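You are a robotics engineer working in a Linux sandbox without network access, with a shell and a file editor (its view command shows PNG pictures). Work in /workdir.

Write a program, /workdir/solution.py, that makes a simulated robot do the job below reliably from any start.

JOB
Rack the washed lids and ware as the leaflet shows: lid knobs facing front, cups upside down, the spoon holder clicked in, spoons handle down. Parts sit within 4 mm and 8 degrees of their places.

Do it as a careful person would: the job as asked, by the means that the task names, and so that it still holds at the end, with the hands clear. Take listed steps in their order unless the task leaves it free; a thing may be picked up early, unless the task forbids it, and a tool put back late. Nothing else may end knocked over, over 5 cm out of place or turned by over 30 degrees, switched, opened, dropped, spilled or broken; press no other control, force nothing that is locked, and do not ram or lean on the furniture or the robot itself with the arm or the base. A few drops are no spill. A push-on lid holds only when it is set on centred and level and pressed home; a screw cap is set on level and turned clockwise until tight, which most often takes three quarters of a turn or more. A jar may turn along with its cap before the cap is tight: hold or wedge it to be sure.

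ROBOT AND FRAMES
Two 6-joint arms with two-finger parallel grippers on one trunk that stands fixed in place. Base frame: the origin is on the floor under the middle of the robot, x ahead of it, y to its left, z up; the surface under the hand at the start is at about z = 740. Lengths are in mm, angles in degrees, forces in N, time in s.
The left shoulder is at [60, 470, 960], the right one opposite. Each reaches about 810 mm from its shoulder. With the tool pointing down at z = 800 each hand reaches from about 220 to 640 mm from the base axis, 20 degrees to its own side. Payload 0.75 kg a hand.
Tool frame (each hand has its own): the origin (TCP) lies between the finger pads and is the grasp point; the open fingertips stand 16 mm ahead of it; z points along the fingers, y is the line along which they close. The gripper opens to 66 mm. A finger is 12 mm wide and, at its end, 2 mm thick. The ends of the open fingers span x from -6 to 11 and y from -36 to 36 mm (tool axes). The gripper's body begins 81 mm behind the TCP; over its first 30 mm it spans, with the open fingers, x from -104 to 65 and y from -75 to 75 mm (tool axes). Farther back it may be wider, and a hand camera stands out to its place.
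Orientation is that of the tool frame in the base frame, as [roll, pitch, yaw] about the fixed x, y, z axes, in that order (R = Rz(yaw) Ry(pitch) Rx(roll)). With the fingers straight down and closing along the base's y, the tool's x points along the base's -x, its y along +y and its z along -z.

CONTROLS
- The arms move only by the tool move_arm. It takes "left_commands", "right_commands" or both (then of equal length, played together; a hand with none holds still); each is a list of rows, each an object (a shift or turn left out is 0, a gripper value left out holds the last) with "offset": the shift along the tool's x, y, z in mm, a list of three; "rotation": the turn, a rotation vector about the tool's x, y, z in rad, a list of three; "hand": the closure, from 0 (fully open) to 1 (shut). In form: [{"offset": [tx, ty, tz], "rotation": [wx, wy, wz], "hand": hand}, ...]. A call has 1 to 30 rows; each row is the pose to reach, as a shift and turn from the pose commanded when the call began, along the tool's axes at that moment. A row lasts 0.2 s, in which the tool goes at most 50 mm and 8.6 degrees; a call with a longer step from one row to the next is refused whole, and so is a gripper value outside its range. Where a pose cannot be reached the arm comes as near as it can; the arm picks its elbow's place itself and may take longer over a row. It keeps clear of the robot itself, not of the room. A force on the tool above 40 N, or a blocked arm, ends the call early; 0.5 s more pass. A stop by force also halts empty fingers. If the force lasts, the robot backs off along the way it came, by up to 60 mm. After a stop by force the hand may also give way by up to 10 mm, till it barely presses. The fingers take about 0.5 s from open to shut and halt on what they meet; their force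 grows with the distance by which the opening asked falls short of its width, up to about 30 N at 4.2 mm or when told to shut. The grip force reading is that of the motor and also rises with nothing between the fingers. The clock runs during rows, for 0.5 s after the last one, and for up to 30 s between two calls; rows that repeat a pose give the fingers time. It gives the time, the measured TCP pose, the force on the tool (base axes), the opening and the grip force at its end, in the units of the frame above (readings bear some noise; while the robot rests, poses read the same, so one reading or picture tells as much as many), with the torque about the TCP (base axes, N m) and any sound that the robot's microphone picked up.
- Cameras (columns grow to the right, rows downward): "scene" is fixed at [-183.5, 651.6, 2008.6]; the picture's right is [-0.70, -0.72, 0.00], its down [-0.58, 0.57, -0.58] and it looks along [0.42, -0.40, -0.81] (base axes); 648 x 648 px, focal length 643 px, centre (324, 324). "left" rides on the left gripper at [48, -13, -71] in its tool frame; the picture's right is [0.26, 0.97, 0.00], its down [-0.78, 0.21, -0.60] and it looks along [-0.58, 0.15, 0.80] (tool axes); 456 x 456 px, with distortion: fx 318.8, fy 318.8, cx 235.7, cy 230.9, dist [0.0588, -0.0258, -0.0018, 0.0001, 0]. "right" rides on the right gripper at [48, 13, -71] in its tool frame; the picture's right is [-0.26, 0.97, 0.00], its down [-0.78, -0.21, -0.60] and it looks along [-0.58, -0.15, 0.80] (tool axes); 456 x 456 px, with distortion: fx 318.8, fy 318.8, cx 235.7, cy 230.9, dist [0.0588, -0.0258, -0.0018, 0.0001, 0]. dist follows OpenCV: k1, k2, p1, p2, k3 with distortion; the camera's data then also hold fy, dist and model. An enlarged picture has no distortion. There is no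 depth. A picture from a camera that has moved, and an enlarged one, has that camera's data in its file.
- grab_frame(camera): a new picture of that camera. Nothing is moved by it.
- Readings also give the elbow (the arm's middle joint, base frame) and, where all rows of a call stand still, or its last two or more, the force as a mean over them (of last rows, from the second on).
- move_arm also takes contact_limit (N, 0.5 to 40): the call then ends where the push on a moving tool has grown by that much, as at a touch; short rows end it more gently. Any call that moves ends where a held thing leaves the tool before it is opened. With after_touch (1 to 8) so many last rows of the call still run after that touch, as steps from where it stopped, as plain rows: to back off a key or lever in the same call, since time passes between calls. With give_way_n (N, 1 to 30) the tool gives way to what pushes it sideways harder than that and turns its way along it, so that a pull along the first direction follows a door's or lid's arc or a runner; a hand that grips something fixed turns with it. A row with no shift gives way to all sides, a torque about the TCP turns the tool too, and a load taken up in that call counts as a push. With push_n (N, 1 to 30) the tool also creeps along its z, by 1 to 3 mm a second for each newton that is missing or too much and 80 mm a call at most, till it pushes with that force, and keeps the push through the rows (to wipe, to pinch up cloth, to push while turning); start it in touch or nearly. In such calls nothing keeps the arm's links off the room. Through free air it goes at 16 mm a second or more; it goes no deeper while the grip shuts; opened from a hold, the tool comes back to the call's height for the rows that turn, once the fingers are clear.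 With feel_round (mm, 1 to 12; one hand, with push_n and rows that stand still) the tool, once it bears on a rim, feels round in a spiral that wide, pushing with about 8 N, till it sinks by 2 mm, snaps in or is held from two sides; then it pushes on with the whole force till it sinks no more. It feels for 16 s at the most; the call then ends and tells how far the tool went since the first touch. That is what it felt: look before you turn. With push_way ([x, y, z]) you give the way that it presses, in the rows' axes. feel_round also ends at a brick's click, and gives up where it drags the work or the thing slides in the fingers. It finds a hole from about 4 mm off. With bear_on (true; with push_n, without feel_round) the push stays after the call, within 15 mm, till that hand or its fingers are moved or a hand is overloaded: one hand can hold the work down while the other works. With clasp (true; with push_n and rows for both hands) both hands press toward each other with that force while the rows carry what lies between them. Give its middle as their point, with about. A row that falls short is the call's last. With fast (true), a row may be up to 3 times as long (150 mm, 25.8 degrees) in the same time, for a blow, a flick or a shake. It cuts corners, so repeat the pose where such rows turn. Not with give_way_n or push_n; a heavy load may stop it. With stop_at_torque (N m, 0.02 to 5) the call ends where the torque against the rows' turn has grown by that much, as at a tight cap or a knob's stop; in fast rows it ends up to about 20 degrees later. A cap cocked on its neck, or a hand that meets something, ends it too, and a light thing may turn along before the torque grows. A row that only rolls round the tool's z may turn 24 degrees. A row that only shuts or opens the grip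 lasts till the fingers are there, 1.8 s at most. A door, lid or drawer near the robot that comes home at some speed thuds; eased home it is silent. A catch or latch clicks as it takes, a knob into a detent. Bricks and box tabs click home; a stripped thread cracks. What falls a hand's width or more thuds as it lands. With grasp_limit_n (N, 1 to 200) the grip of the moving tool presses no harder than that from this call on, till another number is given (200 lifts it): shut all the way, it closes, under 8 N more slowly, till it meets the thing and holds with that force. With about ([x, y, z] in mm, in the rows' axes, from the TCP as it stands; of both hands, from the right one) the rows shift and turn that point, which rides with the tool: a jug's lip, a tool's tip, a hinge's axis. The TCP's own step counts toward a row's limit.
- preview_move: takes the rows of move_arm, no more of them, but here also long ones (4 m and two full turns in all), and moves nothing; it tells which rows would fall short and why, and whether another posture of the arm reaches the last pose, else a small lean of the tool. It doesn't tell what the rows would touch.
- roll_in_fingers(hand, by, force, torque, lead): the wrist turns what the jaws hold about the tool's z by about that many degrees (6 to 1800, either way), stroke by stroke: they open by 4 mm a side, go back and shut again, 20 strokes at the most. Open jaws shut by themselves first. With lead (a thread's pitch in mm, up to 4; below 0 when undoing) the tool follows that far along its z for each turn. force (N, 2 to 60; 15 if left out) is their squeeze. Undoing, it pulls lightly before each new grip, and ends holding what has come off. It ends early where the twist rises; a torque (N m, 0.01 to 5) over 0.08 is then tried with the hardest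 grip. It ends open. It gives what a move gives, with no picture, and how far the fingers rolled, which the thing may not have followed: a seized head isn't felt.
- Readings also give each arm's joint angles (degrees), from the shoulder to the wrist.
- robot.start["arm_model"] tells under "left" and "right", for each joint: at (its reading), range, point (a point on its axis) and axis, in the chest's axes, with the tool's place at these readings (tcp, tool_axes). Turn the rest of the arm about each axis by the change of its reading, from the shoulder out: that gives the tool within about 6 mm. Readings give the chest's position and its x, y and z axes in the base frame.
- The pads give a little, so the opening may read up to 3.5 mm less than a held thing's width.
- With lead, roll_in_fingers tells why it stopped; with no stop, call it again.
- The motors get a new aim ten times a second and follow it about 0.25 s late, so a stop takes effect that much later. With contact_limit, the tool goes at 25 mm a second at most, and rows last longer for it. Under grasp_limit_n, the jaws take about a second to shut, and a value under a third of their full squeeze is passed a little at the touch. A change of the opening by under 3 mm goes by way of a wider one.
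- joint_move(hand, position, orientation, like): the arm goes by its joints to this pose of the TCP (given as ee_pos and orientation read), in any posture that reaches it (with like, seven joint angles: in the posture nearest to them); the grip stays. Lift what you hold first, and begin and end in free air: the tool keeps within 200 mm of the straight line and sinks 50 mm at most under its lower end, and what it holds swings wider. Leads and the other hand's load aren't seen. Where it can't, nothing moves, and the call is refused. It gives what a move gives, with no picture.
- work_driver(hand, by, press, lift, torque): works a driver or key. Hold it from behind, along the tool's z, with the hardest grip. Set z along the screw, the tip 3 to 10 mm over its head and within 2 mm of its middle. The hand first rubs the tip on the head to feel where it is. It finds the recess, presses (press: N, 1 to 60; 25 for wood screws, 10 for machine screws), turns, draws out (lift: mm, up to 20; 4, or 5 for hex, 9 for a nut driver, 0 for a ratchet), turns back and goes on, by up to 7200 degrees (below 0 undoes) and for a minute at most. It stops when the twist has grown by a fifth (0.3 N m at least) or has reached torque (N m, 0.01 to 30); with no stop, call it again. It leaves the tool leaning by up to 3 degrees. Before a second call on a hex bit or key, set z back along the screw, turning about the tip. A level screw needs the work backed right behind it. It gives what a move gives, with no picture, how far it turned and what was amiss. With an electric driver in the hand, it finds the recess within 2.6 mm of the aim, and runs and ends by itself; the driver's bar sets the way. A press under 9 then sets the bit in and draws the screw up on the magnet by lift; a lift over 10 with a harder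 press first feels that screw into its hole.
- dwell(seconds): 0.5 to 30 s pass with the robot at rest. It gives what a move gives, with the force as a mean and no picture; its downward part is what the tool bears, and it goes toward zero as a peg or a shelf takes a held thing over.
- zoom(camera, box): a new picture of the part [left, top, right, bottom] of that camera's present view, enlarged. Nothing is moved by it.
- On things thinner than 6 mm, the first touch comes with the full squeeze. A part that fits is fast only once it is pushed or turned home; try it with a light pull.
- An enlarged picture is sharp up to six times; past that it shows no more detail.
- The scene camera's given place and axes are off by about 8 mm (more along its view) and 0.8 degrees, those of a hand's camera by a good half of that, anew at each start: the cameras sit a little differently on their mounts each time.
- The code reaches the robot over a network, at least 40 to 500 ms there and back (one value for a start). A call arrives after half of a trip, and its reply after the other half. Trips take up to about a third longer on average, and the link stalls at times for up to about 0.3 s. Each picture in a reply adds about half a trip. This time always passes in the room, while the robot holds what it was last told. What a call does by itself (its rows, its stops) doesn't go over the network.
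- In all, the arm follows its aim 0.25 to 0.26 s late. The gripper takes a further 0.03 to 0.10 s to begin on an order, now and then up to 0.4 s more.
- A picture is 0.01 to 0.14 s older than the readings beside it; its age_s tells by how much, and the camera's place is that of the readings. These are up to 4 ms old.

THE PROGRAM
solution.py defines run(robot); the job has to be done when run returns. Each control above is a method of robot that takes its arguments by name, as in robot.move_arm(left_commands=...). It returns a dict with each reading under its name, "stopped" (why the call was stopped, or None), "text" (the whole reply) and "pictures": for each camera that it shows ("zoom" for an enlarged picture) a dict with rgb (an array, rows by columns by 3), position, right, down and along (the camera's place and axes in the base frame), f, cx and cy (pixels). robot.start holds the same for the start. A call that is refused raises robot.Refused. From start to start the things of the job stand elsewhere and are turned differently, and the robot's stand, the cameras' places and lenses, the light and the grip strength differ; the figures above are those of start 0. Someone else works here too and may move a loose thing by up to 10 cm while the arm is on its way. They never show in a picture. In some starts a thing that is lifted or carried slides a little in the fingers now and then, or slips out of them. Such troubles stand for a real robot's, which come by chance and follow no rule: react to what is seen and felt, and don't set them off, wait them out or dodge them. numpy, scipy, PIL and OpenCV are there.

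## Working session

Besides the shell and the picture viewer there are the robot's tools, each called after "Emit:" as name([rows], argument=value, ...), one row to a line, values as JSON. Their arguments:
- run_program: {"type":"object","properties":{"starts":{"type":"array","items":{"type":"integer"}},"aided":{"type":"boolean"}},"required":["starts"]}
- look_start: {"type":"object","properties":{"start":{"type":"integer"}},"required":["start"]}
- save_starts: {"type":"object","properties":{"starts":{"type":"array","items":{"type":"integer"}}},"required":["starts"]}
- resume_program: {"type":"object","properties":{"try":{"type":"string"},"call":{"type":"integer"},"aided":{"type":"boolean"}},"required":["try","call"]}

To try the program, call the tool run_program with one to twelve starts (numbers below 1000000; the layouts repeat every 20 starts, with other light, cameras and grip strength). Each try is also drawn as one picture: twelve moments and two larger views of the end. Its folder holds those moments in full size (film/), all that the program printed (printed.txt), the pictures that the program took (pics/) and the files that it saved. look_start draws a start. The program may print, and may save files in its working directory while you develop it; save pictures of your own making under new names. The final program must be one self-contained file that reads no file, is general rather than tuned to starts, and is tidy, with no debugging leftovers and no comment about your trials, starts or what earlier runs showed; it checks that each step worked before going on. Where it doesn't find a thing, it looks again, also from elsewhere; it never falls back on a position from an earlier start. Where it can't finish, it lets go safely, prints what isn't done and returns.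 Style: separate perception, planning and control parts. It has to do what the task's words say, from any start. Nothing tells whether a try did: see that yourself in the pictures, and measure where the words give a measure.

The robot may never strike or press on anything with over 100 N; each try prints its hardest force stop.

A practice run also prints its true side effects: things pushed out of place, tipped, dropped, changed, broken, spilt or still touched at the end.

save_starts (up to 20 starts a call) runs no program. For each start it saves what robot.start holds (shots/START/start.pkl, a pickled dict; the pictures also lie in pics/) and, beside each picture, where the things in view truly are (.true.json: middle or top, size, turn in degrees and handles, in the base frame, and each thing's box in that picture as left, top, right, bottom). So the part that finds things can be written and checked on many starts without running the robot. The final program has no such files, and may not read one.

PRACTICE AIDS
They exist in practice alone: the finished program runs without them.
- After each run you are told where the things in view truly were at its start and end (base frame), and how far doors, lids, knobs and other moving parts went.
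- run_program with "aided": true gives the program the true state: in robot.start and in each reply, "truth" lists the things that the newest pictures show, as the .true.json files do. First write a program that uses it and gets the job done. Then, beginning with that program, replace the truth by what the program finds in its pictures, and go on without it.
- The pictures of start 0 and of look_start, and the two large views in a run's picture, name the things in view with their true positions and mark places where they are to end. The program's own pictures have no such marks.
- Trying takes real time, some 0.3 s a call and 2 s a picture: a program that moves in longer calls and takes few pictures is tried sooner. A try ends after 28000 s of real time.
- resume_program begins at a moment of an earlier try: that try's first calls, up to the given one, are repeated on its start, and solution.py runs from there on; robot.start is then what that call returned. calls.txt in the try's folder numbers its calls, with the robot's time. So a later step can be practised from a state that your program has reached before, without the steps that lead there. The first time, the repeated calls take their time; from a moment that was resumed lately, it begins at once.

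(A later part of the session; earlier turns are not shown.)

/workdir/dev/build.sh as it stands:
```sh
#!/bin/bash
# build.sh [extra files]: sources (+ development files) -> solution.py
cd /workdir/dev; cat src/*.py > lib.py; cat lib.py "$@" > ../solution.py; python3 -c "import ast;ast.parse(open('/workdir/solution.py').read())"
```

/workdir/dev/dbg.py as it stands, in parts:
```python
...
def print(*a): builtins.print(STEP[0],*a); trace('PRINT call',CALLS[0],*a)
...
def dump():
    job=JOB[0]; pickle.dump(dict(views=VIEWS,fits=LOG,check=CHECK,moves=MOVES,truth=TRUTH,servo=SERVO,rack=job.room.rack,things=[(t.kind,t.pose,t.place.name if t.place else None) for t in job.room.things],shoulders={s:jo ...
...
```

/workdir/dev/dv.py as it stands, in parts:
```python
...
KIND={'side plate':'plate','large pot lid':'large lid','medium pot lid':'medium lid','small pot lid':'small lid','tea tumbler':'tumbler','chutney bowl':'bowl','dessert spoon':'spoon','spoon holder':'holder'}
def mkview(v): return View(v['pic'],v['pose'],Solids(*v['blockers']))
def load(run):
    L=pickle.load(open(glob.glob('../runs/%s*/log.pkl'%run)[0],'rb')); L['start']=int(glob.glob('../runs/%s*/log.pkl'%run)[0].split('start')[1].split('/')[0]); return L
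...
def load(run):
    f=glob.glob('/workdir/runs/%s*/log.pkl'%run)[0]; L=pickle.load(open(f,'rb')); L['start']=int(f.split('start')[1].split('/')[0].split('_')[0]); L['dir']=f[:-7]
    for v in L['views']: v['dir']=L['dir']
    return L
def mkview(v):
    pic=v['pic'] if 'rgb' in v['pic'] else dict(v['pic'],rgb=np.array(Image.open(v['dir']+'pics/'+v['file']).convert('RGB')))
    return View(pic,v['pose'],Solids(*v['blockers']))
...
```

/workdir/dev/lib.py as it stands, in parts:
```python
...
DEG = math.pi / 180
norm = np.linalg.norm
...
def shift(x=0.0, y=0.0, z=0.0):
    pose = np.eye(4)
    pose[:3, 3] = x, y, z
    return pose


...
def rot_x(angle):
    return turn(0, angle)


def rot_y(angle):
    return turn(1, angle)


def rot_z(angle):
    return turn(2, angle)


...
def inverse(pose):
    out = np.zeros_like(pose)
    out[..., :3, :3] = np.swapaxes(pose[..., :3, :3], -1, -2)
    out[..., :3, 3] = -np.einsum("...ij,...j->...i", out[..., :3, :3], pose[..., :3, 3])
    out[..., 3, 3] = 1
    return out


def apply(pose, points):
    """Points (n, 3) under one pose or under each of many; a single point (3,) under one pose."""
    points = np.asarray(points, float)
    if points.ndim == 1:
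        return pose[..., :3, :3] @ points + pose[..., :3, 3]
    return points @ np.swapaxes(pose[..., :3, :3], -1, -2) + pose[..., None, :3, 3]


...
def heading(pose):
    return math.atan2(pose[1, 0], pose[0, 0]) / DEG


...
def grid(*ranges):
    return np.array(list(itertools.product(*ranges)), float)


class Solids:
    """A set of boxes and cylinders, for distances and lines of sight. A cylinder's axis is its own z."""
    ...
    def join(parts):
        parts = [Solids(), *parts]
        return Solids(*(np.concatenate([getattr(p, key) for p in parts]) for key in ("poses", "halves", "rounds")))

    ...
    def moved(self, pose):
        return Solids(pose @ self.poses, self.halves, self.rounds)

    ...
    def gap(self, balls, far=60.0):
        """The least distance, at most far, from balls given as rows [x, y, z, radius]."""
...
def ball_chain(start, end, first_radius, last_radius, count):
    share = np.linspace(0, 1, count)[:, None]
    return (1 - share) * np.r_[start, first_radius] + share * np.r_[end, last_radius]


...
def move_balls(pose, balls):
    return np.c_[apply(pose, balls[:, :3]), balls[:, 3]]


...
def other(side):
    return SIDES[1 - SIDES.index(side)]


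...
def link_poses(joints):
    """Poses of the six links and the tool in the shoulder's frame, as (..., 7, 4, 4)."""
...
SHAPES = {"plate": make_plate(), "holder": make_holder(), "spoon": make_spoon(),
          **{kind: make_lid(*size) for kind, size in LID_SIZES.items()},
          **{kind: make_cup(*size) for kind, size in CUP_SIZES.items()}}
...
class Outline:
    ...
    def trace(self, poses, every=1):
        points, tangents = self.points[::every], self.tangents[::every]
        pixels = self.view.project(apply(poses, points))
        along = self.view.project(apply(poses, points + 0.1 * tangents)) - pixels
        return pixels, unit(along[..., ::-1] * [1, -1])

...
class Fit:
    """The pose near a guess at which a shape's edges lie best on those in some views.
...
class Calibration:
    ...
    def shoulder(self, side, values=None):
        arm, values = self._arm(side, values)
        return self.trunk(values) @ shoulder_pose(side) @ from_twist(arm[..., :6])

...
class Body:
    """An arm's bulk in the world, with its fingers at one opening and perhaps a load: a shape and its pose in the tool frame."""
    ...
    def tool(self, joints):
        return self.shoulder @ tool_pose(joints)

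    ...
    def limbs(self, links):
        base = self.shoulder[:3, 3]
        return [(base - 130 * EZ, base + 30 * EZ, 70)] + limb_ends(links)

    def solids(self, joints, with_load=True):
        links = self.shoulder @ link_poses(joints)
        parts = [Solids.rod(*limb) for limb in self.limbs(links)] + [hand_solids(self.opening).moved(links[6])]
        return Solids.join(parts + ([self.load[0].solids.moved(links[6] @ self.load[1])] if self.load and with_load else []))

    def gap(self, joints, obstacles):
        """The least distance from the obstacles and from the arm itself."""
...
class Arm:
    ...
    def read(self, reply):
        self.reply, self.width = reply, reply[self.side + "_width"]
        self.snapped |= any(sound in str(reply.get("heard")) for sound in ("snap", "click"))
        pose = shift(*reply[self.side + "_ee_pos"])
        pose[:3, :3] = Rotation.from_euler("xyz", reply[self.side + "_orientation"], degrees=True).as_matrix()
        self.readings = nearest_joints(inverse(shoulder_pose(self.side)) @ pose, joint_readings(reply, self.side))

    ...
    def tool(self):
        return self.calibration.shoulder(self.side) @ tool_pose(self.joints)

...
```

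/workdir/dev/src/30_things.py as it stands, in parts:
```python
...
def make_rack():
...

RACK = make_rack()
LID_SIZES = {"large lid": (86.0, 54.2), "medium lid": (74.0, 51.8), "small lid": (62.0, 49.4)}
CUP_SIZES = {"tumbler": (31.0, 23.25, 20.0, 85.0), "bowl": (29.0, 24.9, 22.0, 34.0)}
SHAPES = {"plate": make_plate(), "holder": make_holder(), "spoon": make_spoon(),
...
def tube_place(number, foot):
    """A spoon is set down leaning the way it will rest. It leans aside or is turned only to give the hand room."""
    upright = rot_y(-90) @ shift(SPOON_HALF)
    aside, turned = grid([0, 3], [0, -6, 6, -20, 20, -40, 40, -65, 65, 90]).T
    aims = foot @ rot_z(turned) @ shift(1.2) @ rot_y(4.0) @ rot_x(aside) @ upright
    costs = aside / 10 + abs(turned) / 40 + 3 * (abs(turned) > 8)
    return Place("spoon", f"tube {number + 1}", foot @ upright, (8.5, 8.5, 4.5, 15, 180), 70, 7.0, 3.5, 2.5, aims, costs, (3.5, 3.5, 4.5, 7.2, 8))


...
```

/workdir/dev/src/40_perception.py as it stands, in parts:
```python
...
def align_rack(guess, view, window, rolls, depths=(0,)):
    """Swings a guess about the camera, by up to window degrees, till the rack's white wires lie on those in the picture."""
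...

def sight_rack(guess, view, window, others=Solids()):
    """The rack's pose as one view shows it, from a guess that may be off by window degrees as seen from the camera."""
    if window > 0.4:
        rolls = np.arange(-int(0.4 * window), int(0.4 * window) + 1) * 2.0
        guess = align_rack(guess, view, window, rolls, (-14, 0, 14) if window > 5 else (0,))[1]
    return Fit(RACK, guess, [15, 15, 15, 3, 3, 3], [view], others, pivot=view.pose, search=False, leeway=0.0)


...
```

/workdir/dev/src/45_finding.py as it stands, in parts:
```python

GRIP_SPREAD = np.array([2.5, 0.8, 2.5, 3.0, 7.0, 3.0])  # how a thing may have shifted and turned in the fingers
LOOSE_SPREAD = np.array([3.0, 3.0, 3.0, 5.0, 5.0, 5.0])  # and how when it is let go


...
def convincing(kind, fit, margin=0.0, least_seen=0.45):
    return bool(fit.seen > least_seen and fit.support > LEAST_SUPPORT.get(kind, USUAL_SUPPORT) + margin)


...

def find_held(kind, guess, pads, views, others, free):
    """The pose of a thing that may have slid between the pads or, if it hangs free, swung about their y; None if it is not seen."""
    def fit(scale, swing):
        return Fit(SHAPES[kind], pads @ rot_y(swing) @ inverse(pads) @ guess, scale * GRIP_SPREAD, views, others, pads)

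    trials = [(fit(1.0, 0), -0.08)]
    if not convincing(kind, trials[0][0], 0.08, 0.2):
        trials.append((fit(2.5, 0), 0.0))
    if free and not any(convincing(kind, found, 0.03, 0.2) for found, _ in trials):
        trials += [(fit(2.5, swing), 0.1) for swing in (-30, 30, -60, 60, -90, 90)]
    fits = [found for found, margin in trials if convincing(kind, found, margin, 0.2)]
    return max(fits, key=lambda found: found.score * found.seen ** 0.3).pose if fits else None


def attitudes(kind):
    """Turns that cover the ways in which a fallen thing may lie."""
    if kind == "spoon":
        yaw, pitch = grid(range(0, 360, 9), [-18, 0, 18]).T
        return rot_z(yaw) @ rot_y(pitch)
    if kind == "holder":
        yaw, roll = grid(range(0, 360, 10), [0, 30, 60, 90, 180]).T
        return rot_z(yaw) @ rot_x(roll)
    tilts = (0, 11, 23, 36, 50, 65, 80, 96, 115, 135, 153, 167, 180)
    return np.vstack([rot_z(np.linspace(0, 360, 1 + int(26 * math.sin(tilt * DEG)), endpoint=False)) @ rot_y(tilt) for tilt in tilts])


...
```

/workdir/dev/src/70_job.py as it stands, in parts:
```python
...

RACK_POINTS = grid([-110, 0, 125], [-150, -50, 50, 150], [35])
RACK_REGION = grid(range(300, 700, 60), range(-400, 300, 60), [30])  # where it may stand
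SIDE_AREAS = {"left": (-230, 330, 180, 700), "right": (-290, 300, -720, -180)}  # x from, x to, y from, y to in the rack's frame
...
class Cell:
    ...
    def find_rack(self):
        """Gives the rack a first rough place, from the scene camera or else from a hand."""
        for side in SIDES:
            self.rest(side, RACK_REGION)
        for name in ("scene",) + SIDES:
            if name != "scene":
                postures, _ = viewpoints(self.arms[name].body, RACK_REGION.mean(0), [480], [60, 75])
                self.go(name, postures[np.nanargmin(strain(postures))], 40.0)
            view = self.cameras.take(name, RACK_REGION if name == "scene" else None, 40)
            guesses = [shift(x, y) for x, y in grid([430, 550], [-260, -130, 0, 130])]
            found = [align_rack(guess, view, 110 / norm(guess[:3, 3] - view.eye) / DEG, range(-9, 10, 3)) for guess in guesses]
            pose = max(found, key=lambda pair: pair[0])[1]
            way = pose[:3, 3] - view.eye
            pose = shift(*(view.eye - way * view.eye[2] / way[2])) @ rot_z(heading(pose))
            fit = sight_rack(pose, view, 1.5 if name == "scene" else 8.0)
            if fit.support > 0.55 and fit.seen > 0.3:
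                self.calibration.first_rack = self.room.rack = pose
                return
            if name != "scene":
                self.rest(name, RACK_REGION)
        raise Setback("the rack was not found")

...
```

```bash
cd /workdir/runs; sed -n 168,240p 030_start139/trace.txt | cut -c1-200; grep -n -B3 -A1 "meet the other" 030_start123/trace.txt | cut -c1-220 | head -24; grep -l "plate has slipped" */trace.txt
```

```text
  fit#93 c561 sight spoon [174] sup 0.98 {0: 97} seen 0.5 tw [-0.5 -0.4 -0.6  1.   1.1 -0.5]
  settle [-5.7  0.7  1.7] -> [-0.1 -0.6  0.7] 3 calls
  shut c567 right: width 25.2 force 29.0 az -1 el 15 [  39.   42.   91. -117.   44.  137.]
  fit#94 c570 find_held spoon [175, 176] sup 0.95 {0: 100, 1: 86} seen 0.6 tw [-0.2 -0.1  0.8 -0.1 -0.5  0.1]
  fit#95 c574 find_held spoon [177, 178, 179] sup 0.82 {0: 96, 1: 75, 2: 75} seen 1.1 tw [-0.2 -0.  -0.2  0.4  0.3  0.1]
  fit#96 c574 find_held spoon [177, 178, 179] sup 0.81 {0: 100, 1: 92, 2: 60} seen 1.1 tw [-0.1 -0.6  0.2 -3.7 -0.6 -0.3]
  settle [1.4 1.9 2.1] -> [-0.1 -0.7 -0.9] 3 calls
  down c579 4:(-0.1 0.4 0.9|4) 0:(-0.4 -0.1 0.7|6)
  fit#97 c594 _ spoon [182, 183, 184] sup 0.89 {0: 89, 1: 94, 2: 83} seen 1.7 tw [ 0.7 -0.5  1.9 -0.8  0.4 -1.1]
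  EXP {'d': -1, 'f': 0.5, 'g': 1, 'press': 5, 'relax': 0, 'w': 26.5, 'width': 25.2} [-1.9  1.   1.4  4.1 -0.5] [92, 93, 93]
STEP 7 call 595 t 953 cpu 91
  fit#98 c600 fit_unmoved spoon [187, 186] sup 0.93 {0: 87, 1: 98} seen 2.0 tw [ 0.1  0.3 -0.1  0.1 -0.  -0.2]
  fit#99 c603 fit_unmoved spoon [188, 187, 186] sup 0.94 {0: 95, 1: 88, 2: 98} seen 2.5 tw [ 0.1 -0.2  0.1  0.1 -0.   0. ]
  settle [-0.4 -1.2  4.4] -> [ 0.9 -0.7  0.7] 8 calls
  shut c614 right: width 25.2 force 28.6 az 89 el 70 [-8. 39. 93. 25. 53. 66.]
  fit#100 c616 find_held spoon [189] sup 0.94 {0: 93} seen 0.4 tw [-0.3 -0.3  0.9 -0.2 -0.6 -0.6]
 > carry right to tube 3 [ 640.3 -213.2   91.2] c616
  fit#101 c622 find_held spoon [190, 191] sup 0.88 {0: 96, 1: 83} seen 1.3 tw [ 0.2 -0.1  1.3  0.6  0.7  0.4]
  settle [-0.9 -0.7 -2.4] -> [ 0.1  1.1 -0.9] 1 calls
  down c631 62:(-0.2 1.0 0.4|5) 54:(-0.1 1.0 0.4|4) 46:(-0.5 0.7 0.1|4) 38:(-1.1 -0.3 -1.5|4) 31:(-0.0 -1.9 -1.2|3) 23:(0.3 -0.5 0.5|3) 15:(-0.2 -0.4 -0.9|4) 7:(0.3 -0.8 -2.2|3)
  fit#102 c633 find_held spoon [192, 193] sup 0.94 {0: 94, 1: 93} seen 0.9 tw [ 0.9 -0.2 -0.6 -3.1 -1.1 -1.2]
  settle [ 0.1  0.6 -3.2] -> [ 0.5 -0.5 -0.2] 4 calls
  down c639 4:(-0.4 -0.8 -1.1|3) 0:(-0.8 -0.6 0.4|6)
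  fit#103 c648 _ spoon [196, 197, 198] sup 0.87 {0: 90, 1: 80, 2: 90} seen 1.6 tw [-1.   0.6  1.4  5.3  2.2 -0.1]
  EXP {'d': 1, 'f': 3.5, 'g': -1.5, 'press': 0, 'relax': 1, 'w': 26.5, 'width': 25.2} [-1.4 -1.3  0.1  5.7 95. ] [84, 84, 84]
  fit#104 c653 sight spoon [200] sup 0.85 {0: 85} seen 0.4 tw [ 1.7 -1.1  0.2 -0.6  0.5 -0.3]
  fit#105 c657 sight spoon [202, 201] sup 0.85 {0: 78, 1: 90} seen 1.2 tw [ 1.   0.3  1.4 -7.   0.9 -0.9]
  fit#106 c660 sight spoon [203, 202, 201] sup 0.87 {0: 88, 1: 81, 2: 90} seen 1.6 tw [-0.1  0.1 -0.3 -0.6  0.   0.2]
  settle [-0.9 -4.7  1.3] -> [ 0.6 -0.1  0.4] 1 calls
  shut c664 right: width 7.8 force 28.9 az 84 el 17 [   6.   63.   56.   81.   72. -115.]
  fit#107 c667 find_held spoon [204, 205] sup 0.86 {1: 86} seen 0.5 tw [ 0.   0.   0.1 -0.6  0.8  0.8]
  fit#108 c671 find_held spoon [206, 207, 208] sup 0.81 {1: 86, 2: 76} seen 1.0 tw [ 0.3 -0.2  1.5 -0.1 -0.7  0.1]
  fit#109 c671 find_held spoon [206, 207, 208] sup 0.86 {1: 81, 2: 89} seen 1.0 tw [-0.8 -0.7  0.9 -8.8 -0.3 -4.1]
  in _run touch_up set_down settle slide follow
PRINT call 671 Trouble: the right arm cannot reach that far.
 > withdraw left c673
 > withdraw right c673
 > carry right to tube 3 [ 624.2 -212.5   91. ] c680
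  fit#110 c685 find_held spoon [209, 210, 211] sup 0.85 {0: 93, 1: 83, 2: 84} seen 1.7 tw [ 1.3  0.2 -1.1  3.5 -1.5  2.4]
  settle [-2.4  0.6 -0.3] -> [-1.1  0.1 -0.1] 1 calls
  down c694 62:(-0.1 -0.1 2.2|5) 54:(-0.6 -0.5 1.5|4) 46:(-0.4 -0.1 -2.9|4) 39:(0.8 0.0 -0.4|6) 31:(0.2 0.1 -1.5|4) 23:(-0.1 -0.4 -0.3|6) 15:(0.3 -0.4 -0.5|6) 7:(0.3 -0.3 -0.4|7)
  fit#111 c696 find_held spoon [212, 213] sup 0.88 {1: 87} seen 0.5 tw [-0.3  0.  -0.1 -0.8 -0.8  0.6]
  settle [-1.2  0.3 -0.2] -> [ 0.4  0.3 -0.3] 1 calls
  down c699 4:(0.0 0.1 -0.1|7) 0:(0.4 0.9 0.4|8)
  fit#112 c715 _ spoon [216, 217, 218] sup 0.87 {0: 92, 1: 78, 2: 92} seen 1.5 tw [ 0.1  4.2  0.2  3.1 -0.4  3.9]
  EXP {'d': -1, 'f': 2, 'g': -1.5, 'press': 5, 'relax': 0, 'w': 26.5, 'width': 7.8} [ 1.6 -1.   0.3  5.6 92.9] [93, 95, 95]
  fit#113 c719 sight spoon [220] sup 0.92 {0: 92} seen 0.4 tw [ 1.3 -0.2 -0.4 -0.4  1.5 -0.7]
  fit#114 c723 sight spoon [222, 221] sup 0.79 {0: 72, 1: 85} seen 1.2 tw [ 0.7  1.   0.9 -5.4  0.4 -0.3]
  fit#115 c726 sight spoon [223, 222, 221] sup 0.80 {0: 87, 1: 69, 2: 87} seen 1.6 tw [-0.2 -0.4 -0.8 -1.8 -0.7  0.5]
  settle [-0.5 -5.6  1.7] -> [ 0.7 -0.4 -0.1] 2 calls
  shut c731 right: width 7.8 force 29.1 az 83 el 14 [   5.   63.   59.   84.   73. -120.]
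  fit#116 c734 find_held spoon [224, 225] sup 0.88 {1: 88} seen 0.5 tw [-0.   0.   0.2  0.3 -0.   0.7]
  fit#117 c738 find_held spoon [226, 227, 228] sup 0.82 {1: 88, 2: 76} seen 1.0 tw [-0.1  0.1  0.6 -0.1  0.4  1.7]
  fit#118 c738 find_held spoon [226, 227, 228] sup 0.86 {1: 95, 2: 77} seen 1.0 tw [0.6 0.2 1.  0.6 0.3 1.7]
  in _run touch_up set_down settle slide follow
PRINT call 738 Trouble: the right arm cannot reach that far.
 > withdraw left c740
 > withdraw right c740
 > put_away right c747
 > withdraw right c747
 > carry right to spot [ 515.3 -405.5   15.6] c747
  down c759 74:(-0.9 -0.1 0.6|4) 66:(-0.4 -0.2 -0.1|4) 58:(-1.6 0.5 -1.1|4) 50:(-1.0 0.3 -1.3|4) 43:(0.4 -1.0 0.0|5) 35:(0.7 -1.0 -0.1|4) 27:(0.3 0.3 0.4|5) 19:(0.9 0.6 -0.2|3) 12:(0.5 0.1 0.8|6) 4:(2
 > let_go right c760
STEP 8 call 762 t 1197 cpu 106
  fit#119 c765 fit_unmoved spoon [229] sup 0.97 {0: 96} seen 1.0 tw [ 0.2  0.1 -0.2 -0.   0.   0.1]
  fit#120 c768 fit_unmoved spoon [230, 229] sup 0.96 {0: 95, 1: 95} seen 1.5 tw [-0.  -0.   0.4 -0.  -0.  -0. ]
  settle [-2.4 -2.3  2. ] -> [-0.   0.3 -0.2] 2 calls
  shut c773 right: width 25.0 force 29.2 az 89 el 60 [-11.  49.  77.  33.  64.  61.]
  fit#121 c776 find_held spoon [231, 232] sup 1.00 {0: 100, 1: 100} seen 0.8 tw [ 0.6  0.  -1.1  0.3 -0.4  0.8]
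 > carry right to tube 4 [ 637.2 -249.1   91.2] c776
  fit#122 c781 find_held spoon [233, 234] sup 0.95 {0: 97, 1: 93} seen 1.1 tw [0.  0.  1.6 1.5 0.4 0.7]
  settle [ 0.3  0.6 -0.7] -> [ 0.3  0.6 -0.7] 0 calls
  down c789 62:(-0.9 1.2 0.7|-4) 54:(0.8 0.8 -0.7|4) 46:(-0.1 -0.7 0.0|4) 39:(0.7 0.5 -0.1|3) 31:(-0.1 0.9 -0.2|5) 23:(-0.6 0.6 0.3|4) 15:(-0.2 0.6 0.1|4) 7:(-0.1 -0.3 -0.7|4)
335-  settle [0.1 1.2 0.6] -> [-0.1  0.3  1.2] 1 calls
336-  down c735 3:(-0.1 0.2 3.8|9) 0:(-0.5 2.5 5.7|10)
337-  fit#212 c739 find_held bowl [232, 233] sup 0.89 {0: 91, 1: 85} seen 1.7 tw [-1.6  0.1  0.4  0.9 11.6 -0.2]
338:  !! call 741 move_arm right hand out of reach, approached as far as the arm can: row 1 (row 1: the arm would meet the other arm; short by 3.0 mm and 0.0 degrees)
339-  in fill move_on set_down settle slide follow play
340-PRINT call 741 Trouble: the right arm was stopped: out of reach.
341- > withdraw left c743
342:  !! call 744 move_arm left hand out of reach, approached as far as the arm can: row 1 (row 1: the arm would meet the other arm; short by 6.0 mm and 1.0 degrees)
343-PRINT call 744 Trouble: the left arm was stopped: out of reach.
--
383-  fit#225 c872 find_held bowl [259, 260] sup 0.90 {0: 90, 1: 88} seen 1.7 tw [-1.6  0.1  0.4  1.  11.2 -0.4]
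384-  settle [-3.5  0.7  0.4] -> [-1.7  2.7  0.5] 12 calls
385-  down c886 3:(-1.7 2.9 3.4|14) 0:(-1.9 2.9 6.2|15)
386:  !! call 892 move_arm right hand out of reach, approached as far as the arm can: row 1 (row 1: the arm would meet the other arm; short by 4.0 mm and 1.0 degrees)
387-  in fill move_on set_down settle slide follow play
388-PRINT call 892 Trouble: the right arm was stopped: out of reach.
389- > withdraw left c894
390:  !! call 895 move_arm left hand out of reach, approached as far as the arm can: row 1 (row 1: the arm would meet the other arm; short by 5.0 mm and 0.0 degrees)
391-PRINT call 895 Trouble: the left arm was stopped: out of reach.
--
430-  settle [0.1 0.6 0.6] -> [0.1 0.6 0.6] 0 calls
431-  down c1031 3:(0.1 0.5 3.0|9) 0:(0.2 2.3 5.0|11)
432-  fit#236 c1045 find_held bowl [284, 285] sup 0.88 {0: 92, 1: 81} seen 1.7 tw [-1.2  0.   0.5  0.2  8.2  0.1]
433:  !! call 1047 move_arm right hand out of reach, approached as far as the arm can: row 1 (row 1: the arm would meet the other arm; short by 4.0 mm and 0.0 degrees)
029_start111/trace.txt
```

```bash
cd /workdir/dev; cat > ga.py <<'E'
from dv import *
for d in sorted(glob.glob('/workdir/runs/029_start*')+glob.glob('/workdir/runs/030_start*')):
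    L=load(d.split('/')[-1]); J={}; W={}; out=[]
    stops={m[0] for m in L['moves'] if 'meet' in str(m[3])}
    for s in L['servo']:
        J[s['side']]=s['j1']; W[s['side']]=s['width']
        if len(J)==2 and s['n']>0:
            a,b=s['side'],other(s['side'])
            A=Body(a,L['shoulders'][a],W[a]); B=Body(b,L['shoulders'][b],W[b])
            if norm(A.tool(J[a])[:3,3]-B.tool(J[b])[:3,3])<420:
                links=A.shoulder@link_poses(s['goal']); obs=B.solids(J[b])
                hand=move_balls(links[6],np.vstack([A.front,A.hand])); arm=np.vstack([ball_chain(p,q,r+4,r+4,2+int(norm(q-p)/45)) for p,q,r in A.limbs(links)[2:]])
                out.append((round(min(obs.gap(hand,80),obs.gap(arm,80))),s['call']))
    out.sort(); print(d[-3:],out[:5],flush=True)
E
timeout 500 python3 ga.py; grep -h "meet the other" ../runs/030_start1{23,35}/trace.txt | cut -c1-60
```

```text
100 [(38, 165), (38, 166), (40, 1061), (41, 915), (43, 163)]
101 [(42, 912), (44, 781), (48, 867), (49, 851), (49, 866)]
  !! call 741 move_arm right hand out of reach, approached a
  !! call 744 move_arm left hand out of reach, approached as
  !! call 892 move_arm right hand out of reach, approached a
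  !! call 895 move_arm left hand out of reach, approached as
  !! call 1047 move_arm right hand out of reach, approached 
  !! call 1050 move_arm left hand out of reach, approached a
  !! call 582 move_arm right hand out of reach, approached a
  !! call 585 move_arm left hand out of reach, approached asTraceback (most recent call last):
  File "/workdir/dev/ga.py", line 12, in <module>
    hand=move_balls(links[6],np.vstack([A.front,A.hand])); arm=np.vstack([ball_chain(p,q,r+4,r+4,2+int(norm(q-p)/45)) for p,q,r in A.limbs(links)[2:]])
                                                                                                   ~~~^^^^^^^^^^^^^^
ValueError: cannot convert float NaN to integer
```

```bash
cd /workdir/dev; sed -i "s/if len(J)==2 and s\['n'\]>0:/if len(J)==2 and s['n']>0 and not np.isnan(s['goal']).any():/" ga.py; timeout 550 python3 ga.py; cat sim2.py; cat sim.py | head -70
```

```text
100 [(38, 165), (38, 166), (40, 1061), (41, 915), (43, 163)]
101 [(42, 912), (44, 781), (48, 867), (49, 851), (49, 866)]
102 [(41, 797), (41, 798), (41, 799), (41, 800), (41, 801)]
103 [(43, 999), (44, 1079), (45, 1078), (45, 1080), (46, 1077)]
104 [(39, 1000), (43, 954), (43, 955), (44, 867), (44, 952)]
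105 [(37, 1043), (37, 1044), (37, 1045), (38, 1042), (38, 1048)]
106 [(35, 1010), (35, 1011), (36, 1008), (36, 1009), (36, 1014)]
107 [(40, 978), (40, 979), (40, 980), (40, 981), (40, 1026)]
108 [(39, 996), (39, 997), (39, 998), (40, 994), (40, 995)]
109 [(34, 550), (34, 557), (34, 558), (34, 559), (34, 560)]
110 [(35, 709), (36, 708), (36, 710), (37, 707), (37, 711)]
111 [(40, 964), (40, 965), (40, 1063), (41, 968), (41, 969)]
123 [(-20, 740), (-20, 741), (-13, 745), (-13, 886), (-13, 887)]
124 [(43, 981), (43, 982), (43, 983), (44, 980), (44, 984)]
126 [(35, 917), (35, 918), (35, 919), (35, 922), (35, 923)]
128 [(39, 795), (39, 796), (39, 797), (39, 798), (40, 794)]
131 [(50, 866), (50, 867), (51, 865), (51, 868), (52, 863)]
132 [(42, 188), (42, 189), (43, 186), (43, 187), (43, 190)]
133 [(50, 967), (50, 968), (50, 969), (51, 966), (51, 970)]
134 [(49, 654), (54, 533), (56, 255), (58, 563), (60, 113)]
135 [(-41, 582), (-11, 586), (-4, 588), (-3, 587), (1, 577)]
136 [(51, 910), (52, 906), (52, 907), (52, 908), (52, 909)]
138 [(60, 905), (60, 922), (64, 907), (64, 908), (64, 909)]
139 [(7, 671), (46, 996), (46, 997), (46, 998), (46, 999)]
"""Dry run with spoons that come out askew at first."""
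src=open('sim.py').read()
src=src.replace("Job.inspect=inspect;","""
cnt={}
def inspect2(self,side,thing):
    inspect(self,side,thing)
    if thing.kind=='spoon' and self.seated(thing):
        cnt[thing]=cnt.get(thing,0)+1
        if cnt[thing]==1:
            foot=self.room.rack@thing.place.pose@shift(-SPOON_HALF)@rot_y(90)
            thing.pose=foot@shift(-5)@rot_y(11.5)@rot_y(-90)@shift(SPOON_HALF)
tu=Job.touch_up
def touch_up(self,thing):
    n=cnt.get(thing,0); G.clear(); tu(self,thing); legs.append('t' if cnt.get(thing,0)>n else 'X'); legs.append(''.join(G))
G=[]
pk=Job.pick
def pick(self,side,thing,end,start=None):
    pk(self,side,thing,end,start)
    if thing.kind=='spoon':
        T=inverse(self.arms[side].hold.pose); G.append('(%s w%.0f x%.0f)'%(side[0],self.arms[side].hold.width+1,apply(T,[PAD_MIDDLE,0,FINGERTIP-5])[0]))
Job.pick=pick; Job.touch_up=touch_up
Job.inspect=inspect2;""")
exec(src)
"""Dry run of the job logic: ideal kinematic robot, perception replaced by the truth (no physics)."""
from dv import *
import lib, traceback
start=int(sys.argv[1]); S=pickle.load(open('/workdir/shots/%d/start.pkl'%start,'rb'))
T={}
for n in ('scene','left','right'):
    for t in json.load(open('/workdir/shots/%d/pics/000_%s.true.json'%(start,n)))['things']: T[(t['name'],tuple(t['centre']))]=t
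r=[t for t in T.values() if t['name']=='draining rack'][0]; R=shift(r['centre'][0],r['centre'][1])@rot_z(r['yaw']+90)
things=[(KIND[t['name']],shift(t['centre'][0],t['centre'][1],t['foot_top_z'][0]-740 if KIND[t['name']]!='spoon' else t['centre'][2]-740)@rot_z(t['yaw'])) for t in T.values() if t['name'] in KIND]
class Rob:
    start=S
    class Refused(Exception): pass
rows=[0]; pics=[0]
def play(self,aims): rows[0]+=len(aims)+2.5; self.aim=aims[-1]; self.mind_load()
def follow(self,path):
    if np.isnan(path).any(): raise Setback('cannot reach')
    rows[0]+=len(path)+2.5; self.readings=path[-1]; self.mind_load()
Arm.follow=follow; Arm.take_command=lambda self:None; Arm.pause=lambda self:None
def set_opening(self,o): self.width=o if o else W[0]
W=[0]; Arm.set_opening=set_opening
ap=Job.approach
def approach(self,*a):
    tool,grip=ap(self,*a); W[0]=grip.width-1; return tool,grip
Job.approach=approach
def take(self,name,points=None,border=0,without=None):
    pics[0]+=1; c=self.camera(name,without); return c
Cameras.take=take
def prepare(self):
    self.calibration.first_rack=self.room.rack=R; self.cameras.scene_trusted=True
    for s in SIDES: self.stand_by(s)
    self.room.things=[Thing(k,p) for k,p in things]; self.room.surveyed=True
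Job.prepare=prepare; Job.sight=lambda *a:True; lib.is_gone=lambda *a:False; Job.check_grip=lambda *a,**k:True; Job.survey=lambda *a:None
def inspect(self,side,thing):
    self.watch(side,thing)
    if thing.kind=='holder': thing.pose=self.room.rack@thing.place.pose
    if 'lid' in thing.kind and self.seated(thing): thing.pose=shift(*apply(thing.pose,[0,0,0]))@thing.pose@shift(*-apply(thing.pose,[0,0,0])*0)@np.eye(4) if 0 else thing.pose
Job.inspect=inspect; Job.review=lambda s:None; Job.seek=lambda s,t:setattr(t,'lost',False) or True
ld=Arm.let_down
pp=lib.plan_path; M=[]
def plan_path(body,s,g,o,m):
    t=time.time(); r=pp(body,s,g,o,m)
    if r is None: M.append('%.0f(%.0fs)'%(m,time.time()-t))
    return r
lib.plan_path=plan_path
fl=Job.fill
def fill(self,place):
    t=time.time(); M.clear(); legs.clear(); fl(self,place); out.append('%s:%s%s'%(place.kind[:2],''.join(legs),' '+','.join(M) if M else ''))
legs=[]; out=[]; ca=Job.carry
def carry(self,side,st): legs.append(side[0].upper()+('' if st.place else '^' if st.taker else '.')); return ca(self,side,st)
Job.carry=carry; Job.fill=fill
t=time.time(); run(Rob); print(start,len(things),' '.join(out),'| rows %d pics %d cpu %.0f'%(rows[0],pics[0],time.time()-t))
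```

```bash
cd /workdir/dev; cat > fh3.py <<'E'
from dv import *
rows=[r for r in pickle.load(open('/tmp/fh.pkl','rb')) if not r['none'] and r['kind']=='spoon' and not np.isnan(r['tg'])]
def st(v): v=np.array(v); return 'med %.1f mad %.1f p90 %.1f'%(np.median(v),1.48*np.median(abs(v-np.median(v))),np.percentile(abs(v-np.median(v)),90))
prev=None
for r in rows:
    r['ctx']='lift' if not r['inrack'] else 'rise' if r['z']>125 else 'entry' if prev is not None and prev['run']==r['run'] and prev['ctx']=='rise' and r['call']-prev['call']<30 else 'touch'
    prev=r
for c in ('lift','rise','entry','touch'):
    R=[r for r in rows if r['ctx']==c]; print(c,len(R),'| tilt guess',st([r['tg'] for r in R]),'| fit',st([r['tf'] for r in R]),'| pos guess',st([r['eg'] for r in R]),'| fit',st([r['ef'] for r in R]),'| tw p90',np.percentile(np.abs([r['tw'] for r in R]),90,0))
pickle.dump(rows,open('/tmp/fh3.pkl','wb'))
E
python3 fh3.py
```

```text
lift 97 | tilt guess med -0.6 mad 1.0 p90 1.3 | fit med 0.2 mad 0.9 p90 1.6 | pos guess med 2.8 mad 0.9 p90 2.0 | fit med 3.0 mad 0.8 p90 2.2 | tw p90 [1.88 0.29 1.2  1.21 1.63 1.11]
rise 207 | tilt guess med 0.5 mad 0.8 p90 1.5 | fit med 0.7 mad 0.9 p90 1.2 | pos guess med 2.4 mad 1.1 p90 1.7 | fit med 2.6 mad 1.0 p90 1.7 | tw p90 [1.54 0.4  1.42 2.27 1.81 1.13]
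entry 149 | tilt guess med 0.9 mad 1.0 p90 1.2 | fit med 2.0 mad 1.1 p90 2.2 | pos guess med 3.0 mad 1.1 p90 1.5 | fit med 2.7 mad 0.8 p90 1.8 | tw p90 [1.49 0.25 1.39 2.47 2.34 1.22]
touch 267 | tilt guess med -0.1 mad 1.1 p90 2.5 | fit med 0.2 mad 1.1 p90 2.2 | pos guess med 2.7 mad 0.9 p90 1.5 | fit med 2.8 mad 0.8 p90 1.5 | tw p90 [1.77 0.54 1.72 2.13 2.91 1.74]
```

```bash
cd /workdir/dev; cat > fh4.py <<'E'
from dv import *
rows=[r for r in pickle.load(open('/tmp/fh3.pkl','rb')) if r['ctx']=='entry']
out=[]; L=None
for r in rows:
    if L is None or not L['dir'].rstrip('/').endswith(r['run']): L=load(r['run']); T=dict(L['truth']); rk=[t for c,tr in L['truth'] for t in tr if t['name']=='draining rack'][0]; off=L['rack'][:3,3]-[rk['centre'][0],rk['centre'][1],0]
    f=L['fits'][r['id']]; g=L['fits'][r['id']-r['k']]['guess']; V=[mkview(L['views'][k]) for k in f['views']]; O=Solids(*[f['others'][0],f['others'][1],L['views'][0]['blockers'][2][:0]]) if 0 else None
    po,ha,ro=f['others']; O=Solids(po,ha,ro)
    tr=[t for c in range(r['call'],r['call']-4,-1) for t in T.get(c,[]) if KIND.get(t['name'])=='spoon']
    t=min(tr,key=lambda t:norm(np.array(t['centre'])-[0,0,740]+off-g[:3,3]))
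    P={'guess':g,'old':f['pose']}
    for name,sp in (('t',[2.5,.8,2.5,0,0,0]),):
        fit=Fit(SHAPES['spoon'],g,sp,V,O,f['pivot']); P[name]=fit.pose; P['sup']=fit.support; P['tw']=fit.twist
    R=inverse(L['rack']); c=apply(R,np.array(t['centre'])-[0,0,740]+off); lean=90-t['tilt']
    e={}
    for n in ('guess','old','t'):
        p=R@P[n]; l=90-math.degrees(math.acos(p[2,2])); d=p[:3,3]-c; e[n]=np.r_[d,l-lean,d[0]-70.5*DEG*(l-lean)]
    out.append((e,P['sup'],P['tw']))
for n in ('guess','old','t'):
    E=np.array([e[n] for e,_,_ in out]); m=np.median(E,0); print(n,'med',m,'mad',1.48*np.median(abs(E-m),0),'p90',np.percentile(abs(E-m),90,0),'max',abs(E-m).max(0))
print('sup',np.percentile([s for _,s,_ in out],[2,10,50]),'tw',np.percentile(np.abs([s for _,_,s in out]),[50,90,100],0)[:,:3])
E
timeout 550 python3 fh4.py
```

```text
guess med [-2.33 -1.22 -1.09 -0.89 -1.3 ] mad [1.13 0.91 1.03 1.01 1.88] p90 [1.79 1.47 1.43 1.18 2.78] max [15.98 13.15  3.43 17.95 38.13]
old med [-1.5  -1.22 -1.42 -1.98  0.98] mad [1.25 0.87 0.8  1.09 2.57] p90 [2.84 1.6  1.33 2.22 4.19] max [34.3  14.79  9.57 22.73 62.22]
t med [-2.07 -1.18 -1.31 -0.89 -1.02] mad [1.14 0.89 0.79 1.01 2.08] p90 [1.84 1.43 1.29 1.18 2.84] max [15.3  13.4   2.67 17.95 37.43]
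sup [0.7 0.8 0.9] tw [[0.43 0.06 0.41]
 [1.13 0.17 0.95]
 [2.19 0.47 1.53]]
```

```bash
cd /workdir/dev; python3 - <<'E'
import re
def sub(path,old,new,count=1):
    s=open(path).read(); assert old in s,(path,old[:60]); open(path,'w').write(s.replace(old,new,count))
# spoon aim
sub('src/30_things.py','shift(1.2) @ rot_y(4.0) @ rot_x(aside)','shift(2.5) @ rot_y(3.0) @ rot_x(aside)')
sub('src/30_things.py','70, 7.0, 3.5, 2.5, aims, costs','70, 7.0, 3.5, 5.0, aims, costs')
# in-hand fits
sub('src/45_finding.py','''GRIP_SPREAD = np.array([2.5, 0.8, 2.5, 3.0, 7.0, 3.0])  # how a thing may have shifted and turned in the fingers
LOOSE_SPREAD = np.array([3.0, 3.0, 3.0, 5.0, 5.0, 5.0])  # and how when it is let go
''','''GRIP_SPREAD = np.array([2.5, 0.9, 2.5, 2.5, 3.0, 2.5])  # how a thing may shift and turn as it is gripped
SLIDE_SPREAD = GRIP_SPREAD * [1, 1, 1, 0, 0, 0]  # how it may slide in the fingers after that
LOOSE_SPREAD = np.array([3.0, 3.0, 3.0, 5.0, 5.0, 5.0])  # and how it may settle when it is let go
''')
s=open('src/45_finding.py').read()
a=s.index('def find_held('); b=s.index('def attitudes(')
s=s[:a]+'''def find_held(kind, guess, pads, views, others, spread, free):
    """The pose of a thing that has shifted between the pads by about spread; None if it is not seen.

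    One that hangs free may also have slid far or swung about their y, but it takes clear views to believe that.
    """
    fits = [Fit(SHAPES[kind], guess, spread, views, others, pads, search) for search in (True, False)]
    fits = [fit for fit in fits if convincing(kind, fit, -0.08, 0.2) and (abs(fit.twist) < 3 * spread + 0.1).all()]
    if free and not any(convincing(kind, fit, 0.03, 0.2) for fit in fits):
        guesses = pads @ rot_y(np.arange(-90, 91, 30)) @ inverse(pads) @ guess
        swung = [Fit(SHAPES[kind], pose, 2.5 * spread, views, others, pads) for pose in guesses]
        fits += [fit for fit in swung if convincing(kind, fit, 0.08, 1.2)]
    return max(fits, key=lambda fit: fit.score * fit.seen ** 0.3).pose if fits else None


def find_pushed_rack(last, view, ware):
    """The pose of the rack, with the ware in it, if a view shows that it has been pushed from its last one; else None."""
    def fit(guess):
        return Fit(RACK, guess, [6, 6, 0, 0, 0, 3], [view], ware.moved(guess @ inverse(last)), search=False, leeway=0.0)

    fits = [fit(last)]
    if fits[0].support < 0.6:
        fits.append(fit(rough_rack(last, view)[1]))
    best = max(fits, key=lambda found: found.support)
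    pushed = norm(apply(best.pose, RACK_POINTS) - apply(last, RACK_POINTS), axis=1).max() > 2.5
    return best.pose if pushed and best.support > 0.6 and best.seen > 0.25 else None


'''+s[b:]
open('src/45_finding.py','w').write(s)
sub('src/40_perception.py','''def sight_rack(''','''def rough_rack(guess, view):
    """A score and a pose on the counter for the rack, from a guess that may be off by a hand's width."""
    score, pose = align_rack(guess, view, 110 / norm(guess[:3, 3] - view.eye) / DEG, range(-9, 10, 3))
    way = pose[:3, 3] - view.eye
    return score, shift(*(view.eye - way * view.eye[2] / way[2])) @ rot_z(heading(pose))


def sight_rack(''')
sub('src/70_job.py','''            guesses = [shift(x, y) for x, y in grid([430, 550], [-260, -130, 0, 130])]
            found = [align_rack(guess, view, 110 / norm(guess[:3, 3] - view.eye) / DEG, range(-9, 10, 3)) for guess in guesses]
            pose = max(found, key=lambda pair: pair[0])[1]
            way = pose[:3, 3] - view.eye
            pose = shift(*(view.eye - way * view.eye[2] / way[2])) @ rot_z(heading(pose))
''','''            found = [rough_rack(shift(x, y), view) for x, y in grid([430, 550], [-260, -130, 0, 130])]
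            pose = max(found, key=lambda pair: pair[0])[1]
''')
sub('src/70_job.py','RACK_POINTS = grid([-110, 0, 125], [-150, -50, 50, 150], [35])\n','')
sub('src/30_things.py','RACK = make_rack()\n','RACK = make_rack()\nRACK_POINTS = grid([-110, 0, 125], [-150, -50, 50, 150], [35])\n')
E
./build.sh; cat > rp.py <<'E'
from dv import *
for d in sorted(glob.glob('/workdir/runs/029_start*'))[int(sys.argv[1])::2]:
    L=load(d.split('/')[-1]); v=[v for v in L['views'] if v['name']=='scene'][-1]; V=mkview(v); R=L['rack']
    ware=Solids.join(SHAPES[k].solids.moved(p) for k,p,_ in L['things']); s=d[-3:]
    for dx,dy,a in ((0,0,0),(2,2,0),(-4,1,1),(8,-6,0),(-15,10,3),(60,-70,6)):
        G=R@shift(dx,dy)@rot_z(a); t=time.time(); W=ware.moved(G@inverse(R))
        f=Fit(RACK,G,[6,6,0,0,0,3],[V],W,search=False,leeway=0.0); p=find_pushed_rack(G,V,W)
        e=lambda p:norm(apply(p,RACK_POINTS)-apply(R,RACK_POINTS),axis=1).max()
        s+=' | %.2f %.2f e%.1f > %s'%(f.support,f.seen,e(f.pose),'-' if p is None else '%.1f'%e(p))
    print(s,'%.1fs'%(time.time()-t),flush=True)
E
(python3 rp.py 0 & python3 rp.py 1; wait)
```

```text
101 | 0.83 0.02 e0.8 > - | 0.83 0.02 e2.6 > - | 0.83 0.02 e5.0 > - | 0.59 0.02 e5.0 > - | 0.00 0.01 e28.2 > - | 0.31 0.04 e112.1 > - 0.7s
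100 | 0.00 0.00 e0.0 > - | 0.00 0.00 e2.8 > - | 0.00 0.00 e7.4 > - | 0.00 0.00 e10.0 > - | 0.00 0.00 e28.2 > - | 0.00 0.00 e111.0 > - 0.6s
102 | 0.80 0.41 e0.2 > - | 0.78 0.41 e0.2 > 0.2 | 0.76 0.40 e0.2 > 0.2 | 0.28 0.39 e11.3 > 0.2 | 0.31 0.43 e22.5 > 0.2 | 0.13 0.33 e103.3 > - 1.0s
103 | 0.79 0.38 e0.2 > - | 0.78 0.39 e0.2 > 0.2 | 0.28 0.39 e5.1 > 0.2 | 0.17 0.38 e12.6 > 0.2 | 0.13 0.38 e23.6 > 0.2 | 0.08 0.31 e114.3 > - 1.0s
104 | 0.00 0.00 e0.0 > - | 0.00 0.00 e2.8 > - | 0.00 0.00 e7.4 > - | 0.00 0.00 e10.0 > - | 0.00 0.00 e28.2 > - | 0.00 0.02 e111.0 > - 0.7s
105 | 0.62 0.25 e0.3 > - | 0.61 0.24 e0.4 > - | 0.65 0.22 e0.6 > - | 0.38 0.23 e17.7 > 0.4 | 0.17 0.25 e29.4 > 0.3 | 0.13 0.28 e103.9 > - 0.8s
106 | 0.67 0.41 e0.7 > - | 0.65 0.40 e0.7 > 0.7 | 0.27 0.40 e5.7 > 0.7 | 0.24 0.41 e18.2 > 0.7 | 0.15 0.41 e31.9 > 0.7 | 0.07 0.40 e110.7 > - 0.9s
107 | 0.89 0.03 e0.6 > - | 0.90 0.03 e2.0 > - | 0.83 0.03 e4.8 > - | 0.55 0.03 e11.8 > - | 0.06 0.01 e31.9 > - | 0.14 0.04 e111.4 > - 0.7s
109 | 0.00 0.00 e0.0 > - | 0.00 0.00 e2.8 > - | 0.00 0.00 e7.4 > - | 0.00 0.00 e10.0 > - | 0.26 0.02 e32.2 > - | 0.00 0.00 e111.0 > - 0.3s
108 | 0.73 0.35 e0.2 > - | 0.73 0.35 e0.3 > 0.3 | 0.71 0.34 e0.2 > 0.2 | 0.19 0.33 e11.0 > 0.2 | 0.26 0.36 e30.6 > 0.2 | 0.13 0.22 e91.2 > 3.3 0.8s
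111 | 0.86 0.07 e0.2 > - | 0.84 0.06 e0.5 > - | 0.57 0.07 e13.6 > - | 0.53 0.07 e17.0 > - | 0.10 0.05 e32.7 > - | 0.07 0.06 e113.3 > - 0.6s
110 | 0.72 0.31 e0.2 > - | 0.72 0.31 e0.2 > 0.2 | 0.70 0.30 e0.3 > 0.3 | 0.21 0.29 e12.7 > 0.2 | 0.18 0.31 e29.1 > 0.2 | 0.16 0.16 e109.6 > - 0.9s
```

```bash
cd /workdir/dev; python3 - <<'E'
def sub(path,old,new,count=1):
    s=open(path).read(); assert old in s,(path,old[:60]); open(path,'w').write(s.replace(old,new,count))
sub('src/45_finding.py','''    fits = [fit(last)]
    if fits[0].support < 0.6:
        fits.append(fit(rough_rack(last, view)[1]))
    best = max(fits, key=lambda found: found.support)
''','''    best = fit(last)
    if best.support < 0.6:
        best = fit(fit(rough_rack(rough_rack(last, view)[1], view)[1]).pose)
''')
sub('src/45_finding.py','best.support > 0.6 and best.seen > 0.25','best.support > 0.6 and best.seen > 0.2')
sub('rp.py',"v=[v for v in L['views'] if v['name']=='scene'][-1]; V=mkview(v); R=L['rack']","R=L['rack']; c0=int([l for l in open(d+'/trace.txt') if '> review' in l][0].split('c')[-1]); v=[v for v in L['views'] if v['name']=='scene' and v['call']>c0][0]; V=mkview(v)")
sub('rp.py',"(60,-70,6))","(60,-70,6),(-50,40,-3))")
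sub('rp.py',"s+=' | %.2f %.2f e%.1f > %s'%(f.support,f.seen,e(f.pose),","s+=' | %.2f %.2f > %s'%(f.support,f.seen,")
E
./build.sh; (python3 rp.py 0 & python3 rp.py 1; wait)
```

```text
101 | 0.74 0.36 > - | 0.73 0.37 > 0.2 | 0.70 0.36 > 0.1 | 0.19 0.35 > 0.1 | 0.24 0.38 > 0.1 | 0.08 0.29 > 0.1 | 0.15 0.41 > 0.1 1.4s
100 | 0.73 0.35 > - | 0.72 0.37 > 0.4 | 0.73 0.33 > 0.2 | 0.26 0.34 > 0.4 | 0.23 0.38 > 0.4 | 0.11 0.29 > 0.4 | 0.13 0.40 > 0.4 1.4s
102 | 0.80 0.41 > - | 0.78 0.41 > 0.2 | 0.76 0.40 > 0.2 | 0.28 0.39 > 0.2 | 0.31 0.43 > 0.2 | 0.13 0.33 > 0.2 | 0.15 0.43 > 0.2 1.2s
103 | 0.77 0.38 > - | 0.76 0.39 > 0.3 | 0.75 0.38 > 0.3 | 0.20 0.38 > 0.2 | 0.21 0.41 > 0.2 | 0.09 0.30 > 0.2 | 0.18 0.40 > 0.2 1.3s
105 | 0.63 0.25 > - | 0.63 0.24 > 0.4 | 0.67 0.22 > 0.4 | 0.35 0.23 > 0.4 | 0.17 0.25 > 0.4 | 0.09 0.27 > 0.4 | 0.11 0.26 > 0.4 1.2s
104 | 0.66 0.31 > - | 0.66 0.30 > 0.6 | 0.64 0.30 > 0.6 | 0.30 0.30 > 0.5 | 0.16 0.33 > 0.5 | 0.12 0.34 > 0.5 | 0.14 0.31 > 0.5 1.2s
107 | 0.79 0.37 > - | 0.78 0.37 > 0.2 | 0.78 0.36 > 0.2 | 0.22 0.35 > 0.2 | 0.18 0.36 > 0.2 | 0.08 0.27 > 0.2 | 0.17 0.39 > 0.2 1.2s
106 | 0.68 0.42 > - | 0.65 0.41 > 0.7 | 0.67 0.39 > 0.6 | 0.26 0.42 > 0.6 | 0.17 0.41 > 0.6 | 0.12 0.42 > 0.6 | 0.14 0.41 > - 1.2s
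109 | 0.73 0.40 > - | 0.71 0.39 > 0.3 | 0.69 0.39 > 0.2 | 0.19 0.39 > 0.3 | 0.19 0.39 > 0.3 | 0.08 0.31 > 0.3 | 0.17 0.42 > 0.3 1.1s
108 | 0.73 0.35 > - | 0.73 0.35 > 0.3 | 0.72 0.34 > 0.3 | 0.22 0.32 > 0.3 | 0.20 0.35 > 0.3 | 0.08 0.26 > 0.3 | 0.18 0.41 > 0.3 1.1s
110 | 0.76 0.31 > - | 0.76 0.31 > 0.2 | 0.72 0.30 > 0.3 | 0.24 0.26 > 0.2 | 0.20 0.31 > 0.2 | 0.11 0.18 > 0.2 | 0.17 0.38 > 0.2 1.1s
111 | 0.67 0.39 > - | 0.65 0.38 > 0.4 | 0.31 0.40 > 0.3 | 0.34 0.38 > 0.3 | 0.14 0.40 > 0.3 | 0.11 0.40 > 0.3 | 0.12 0.39 > 0.3 1.1s
```

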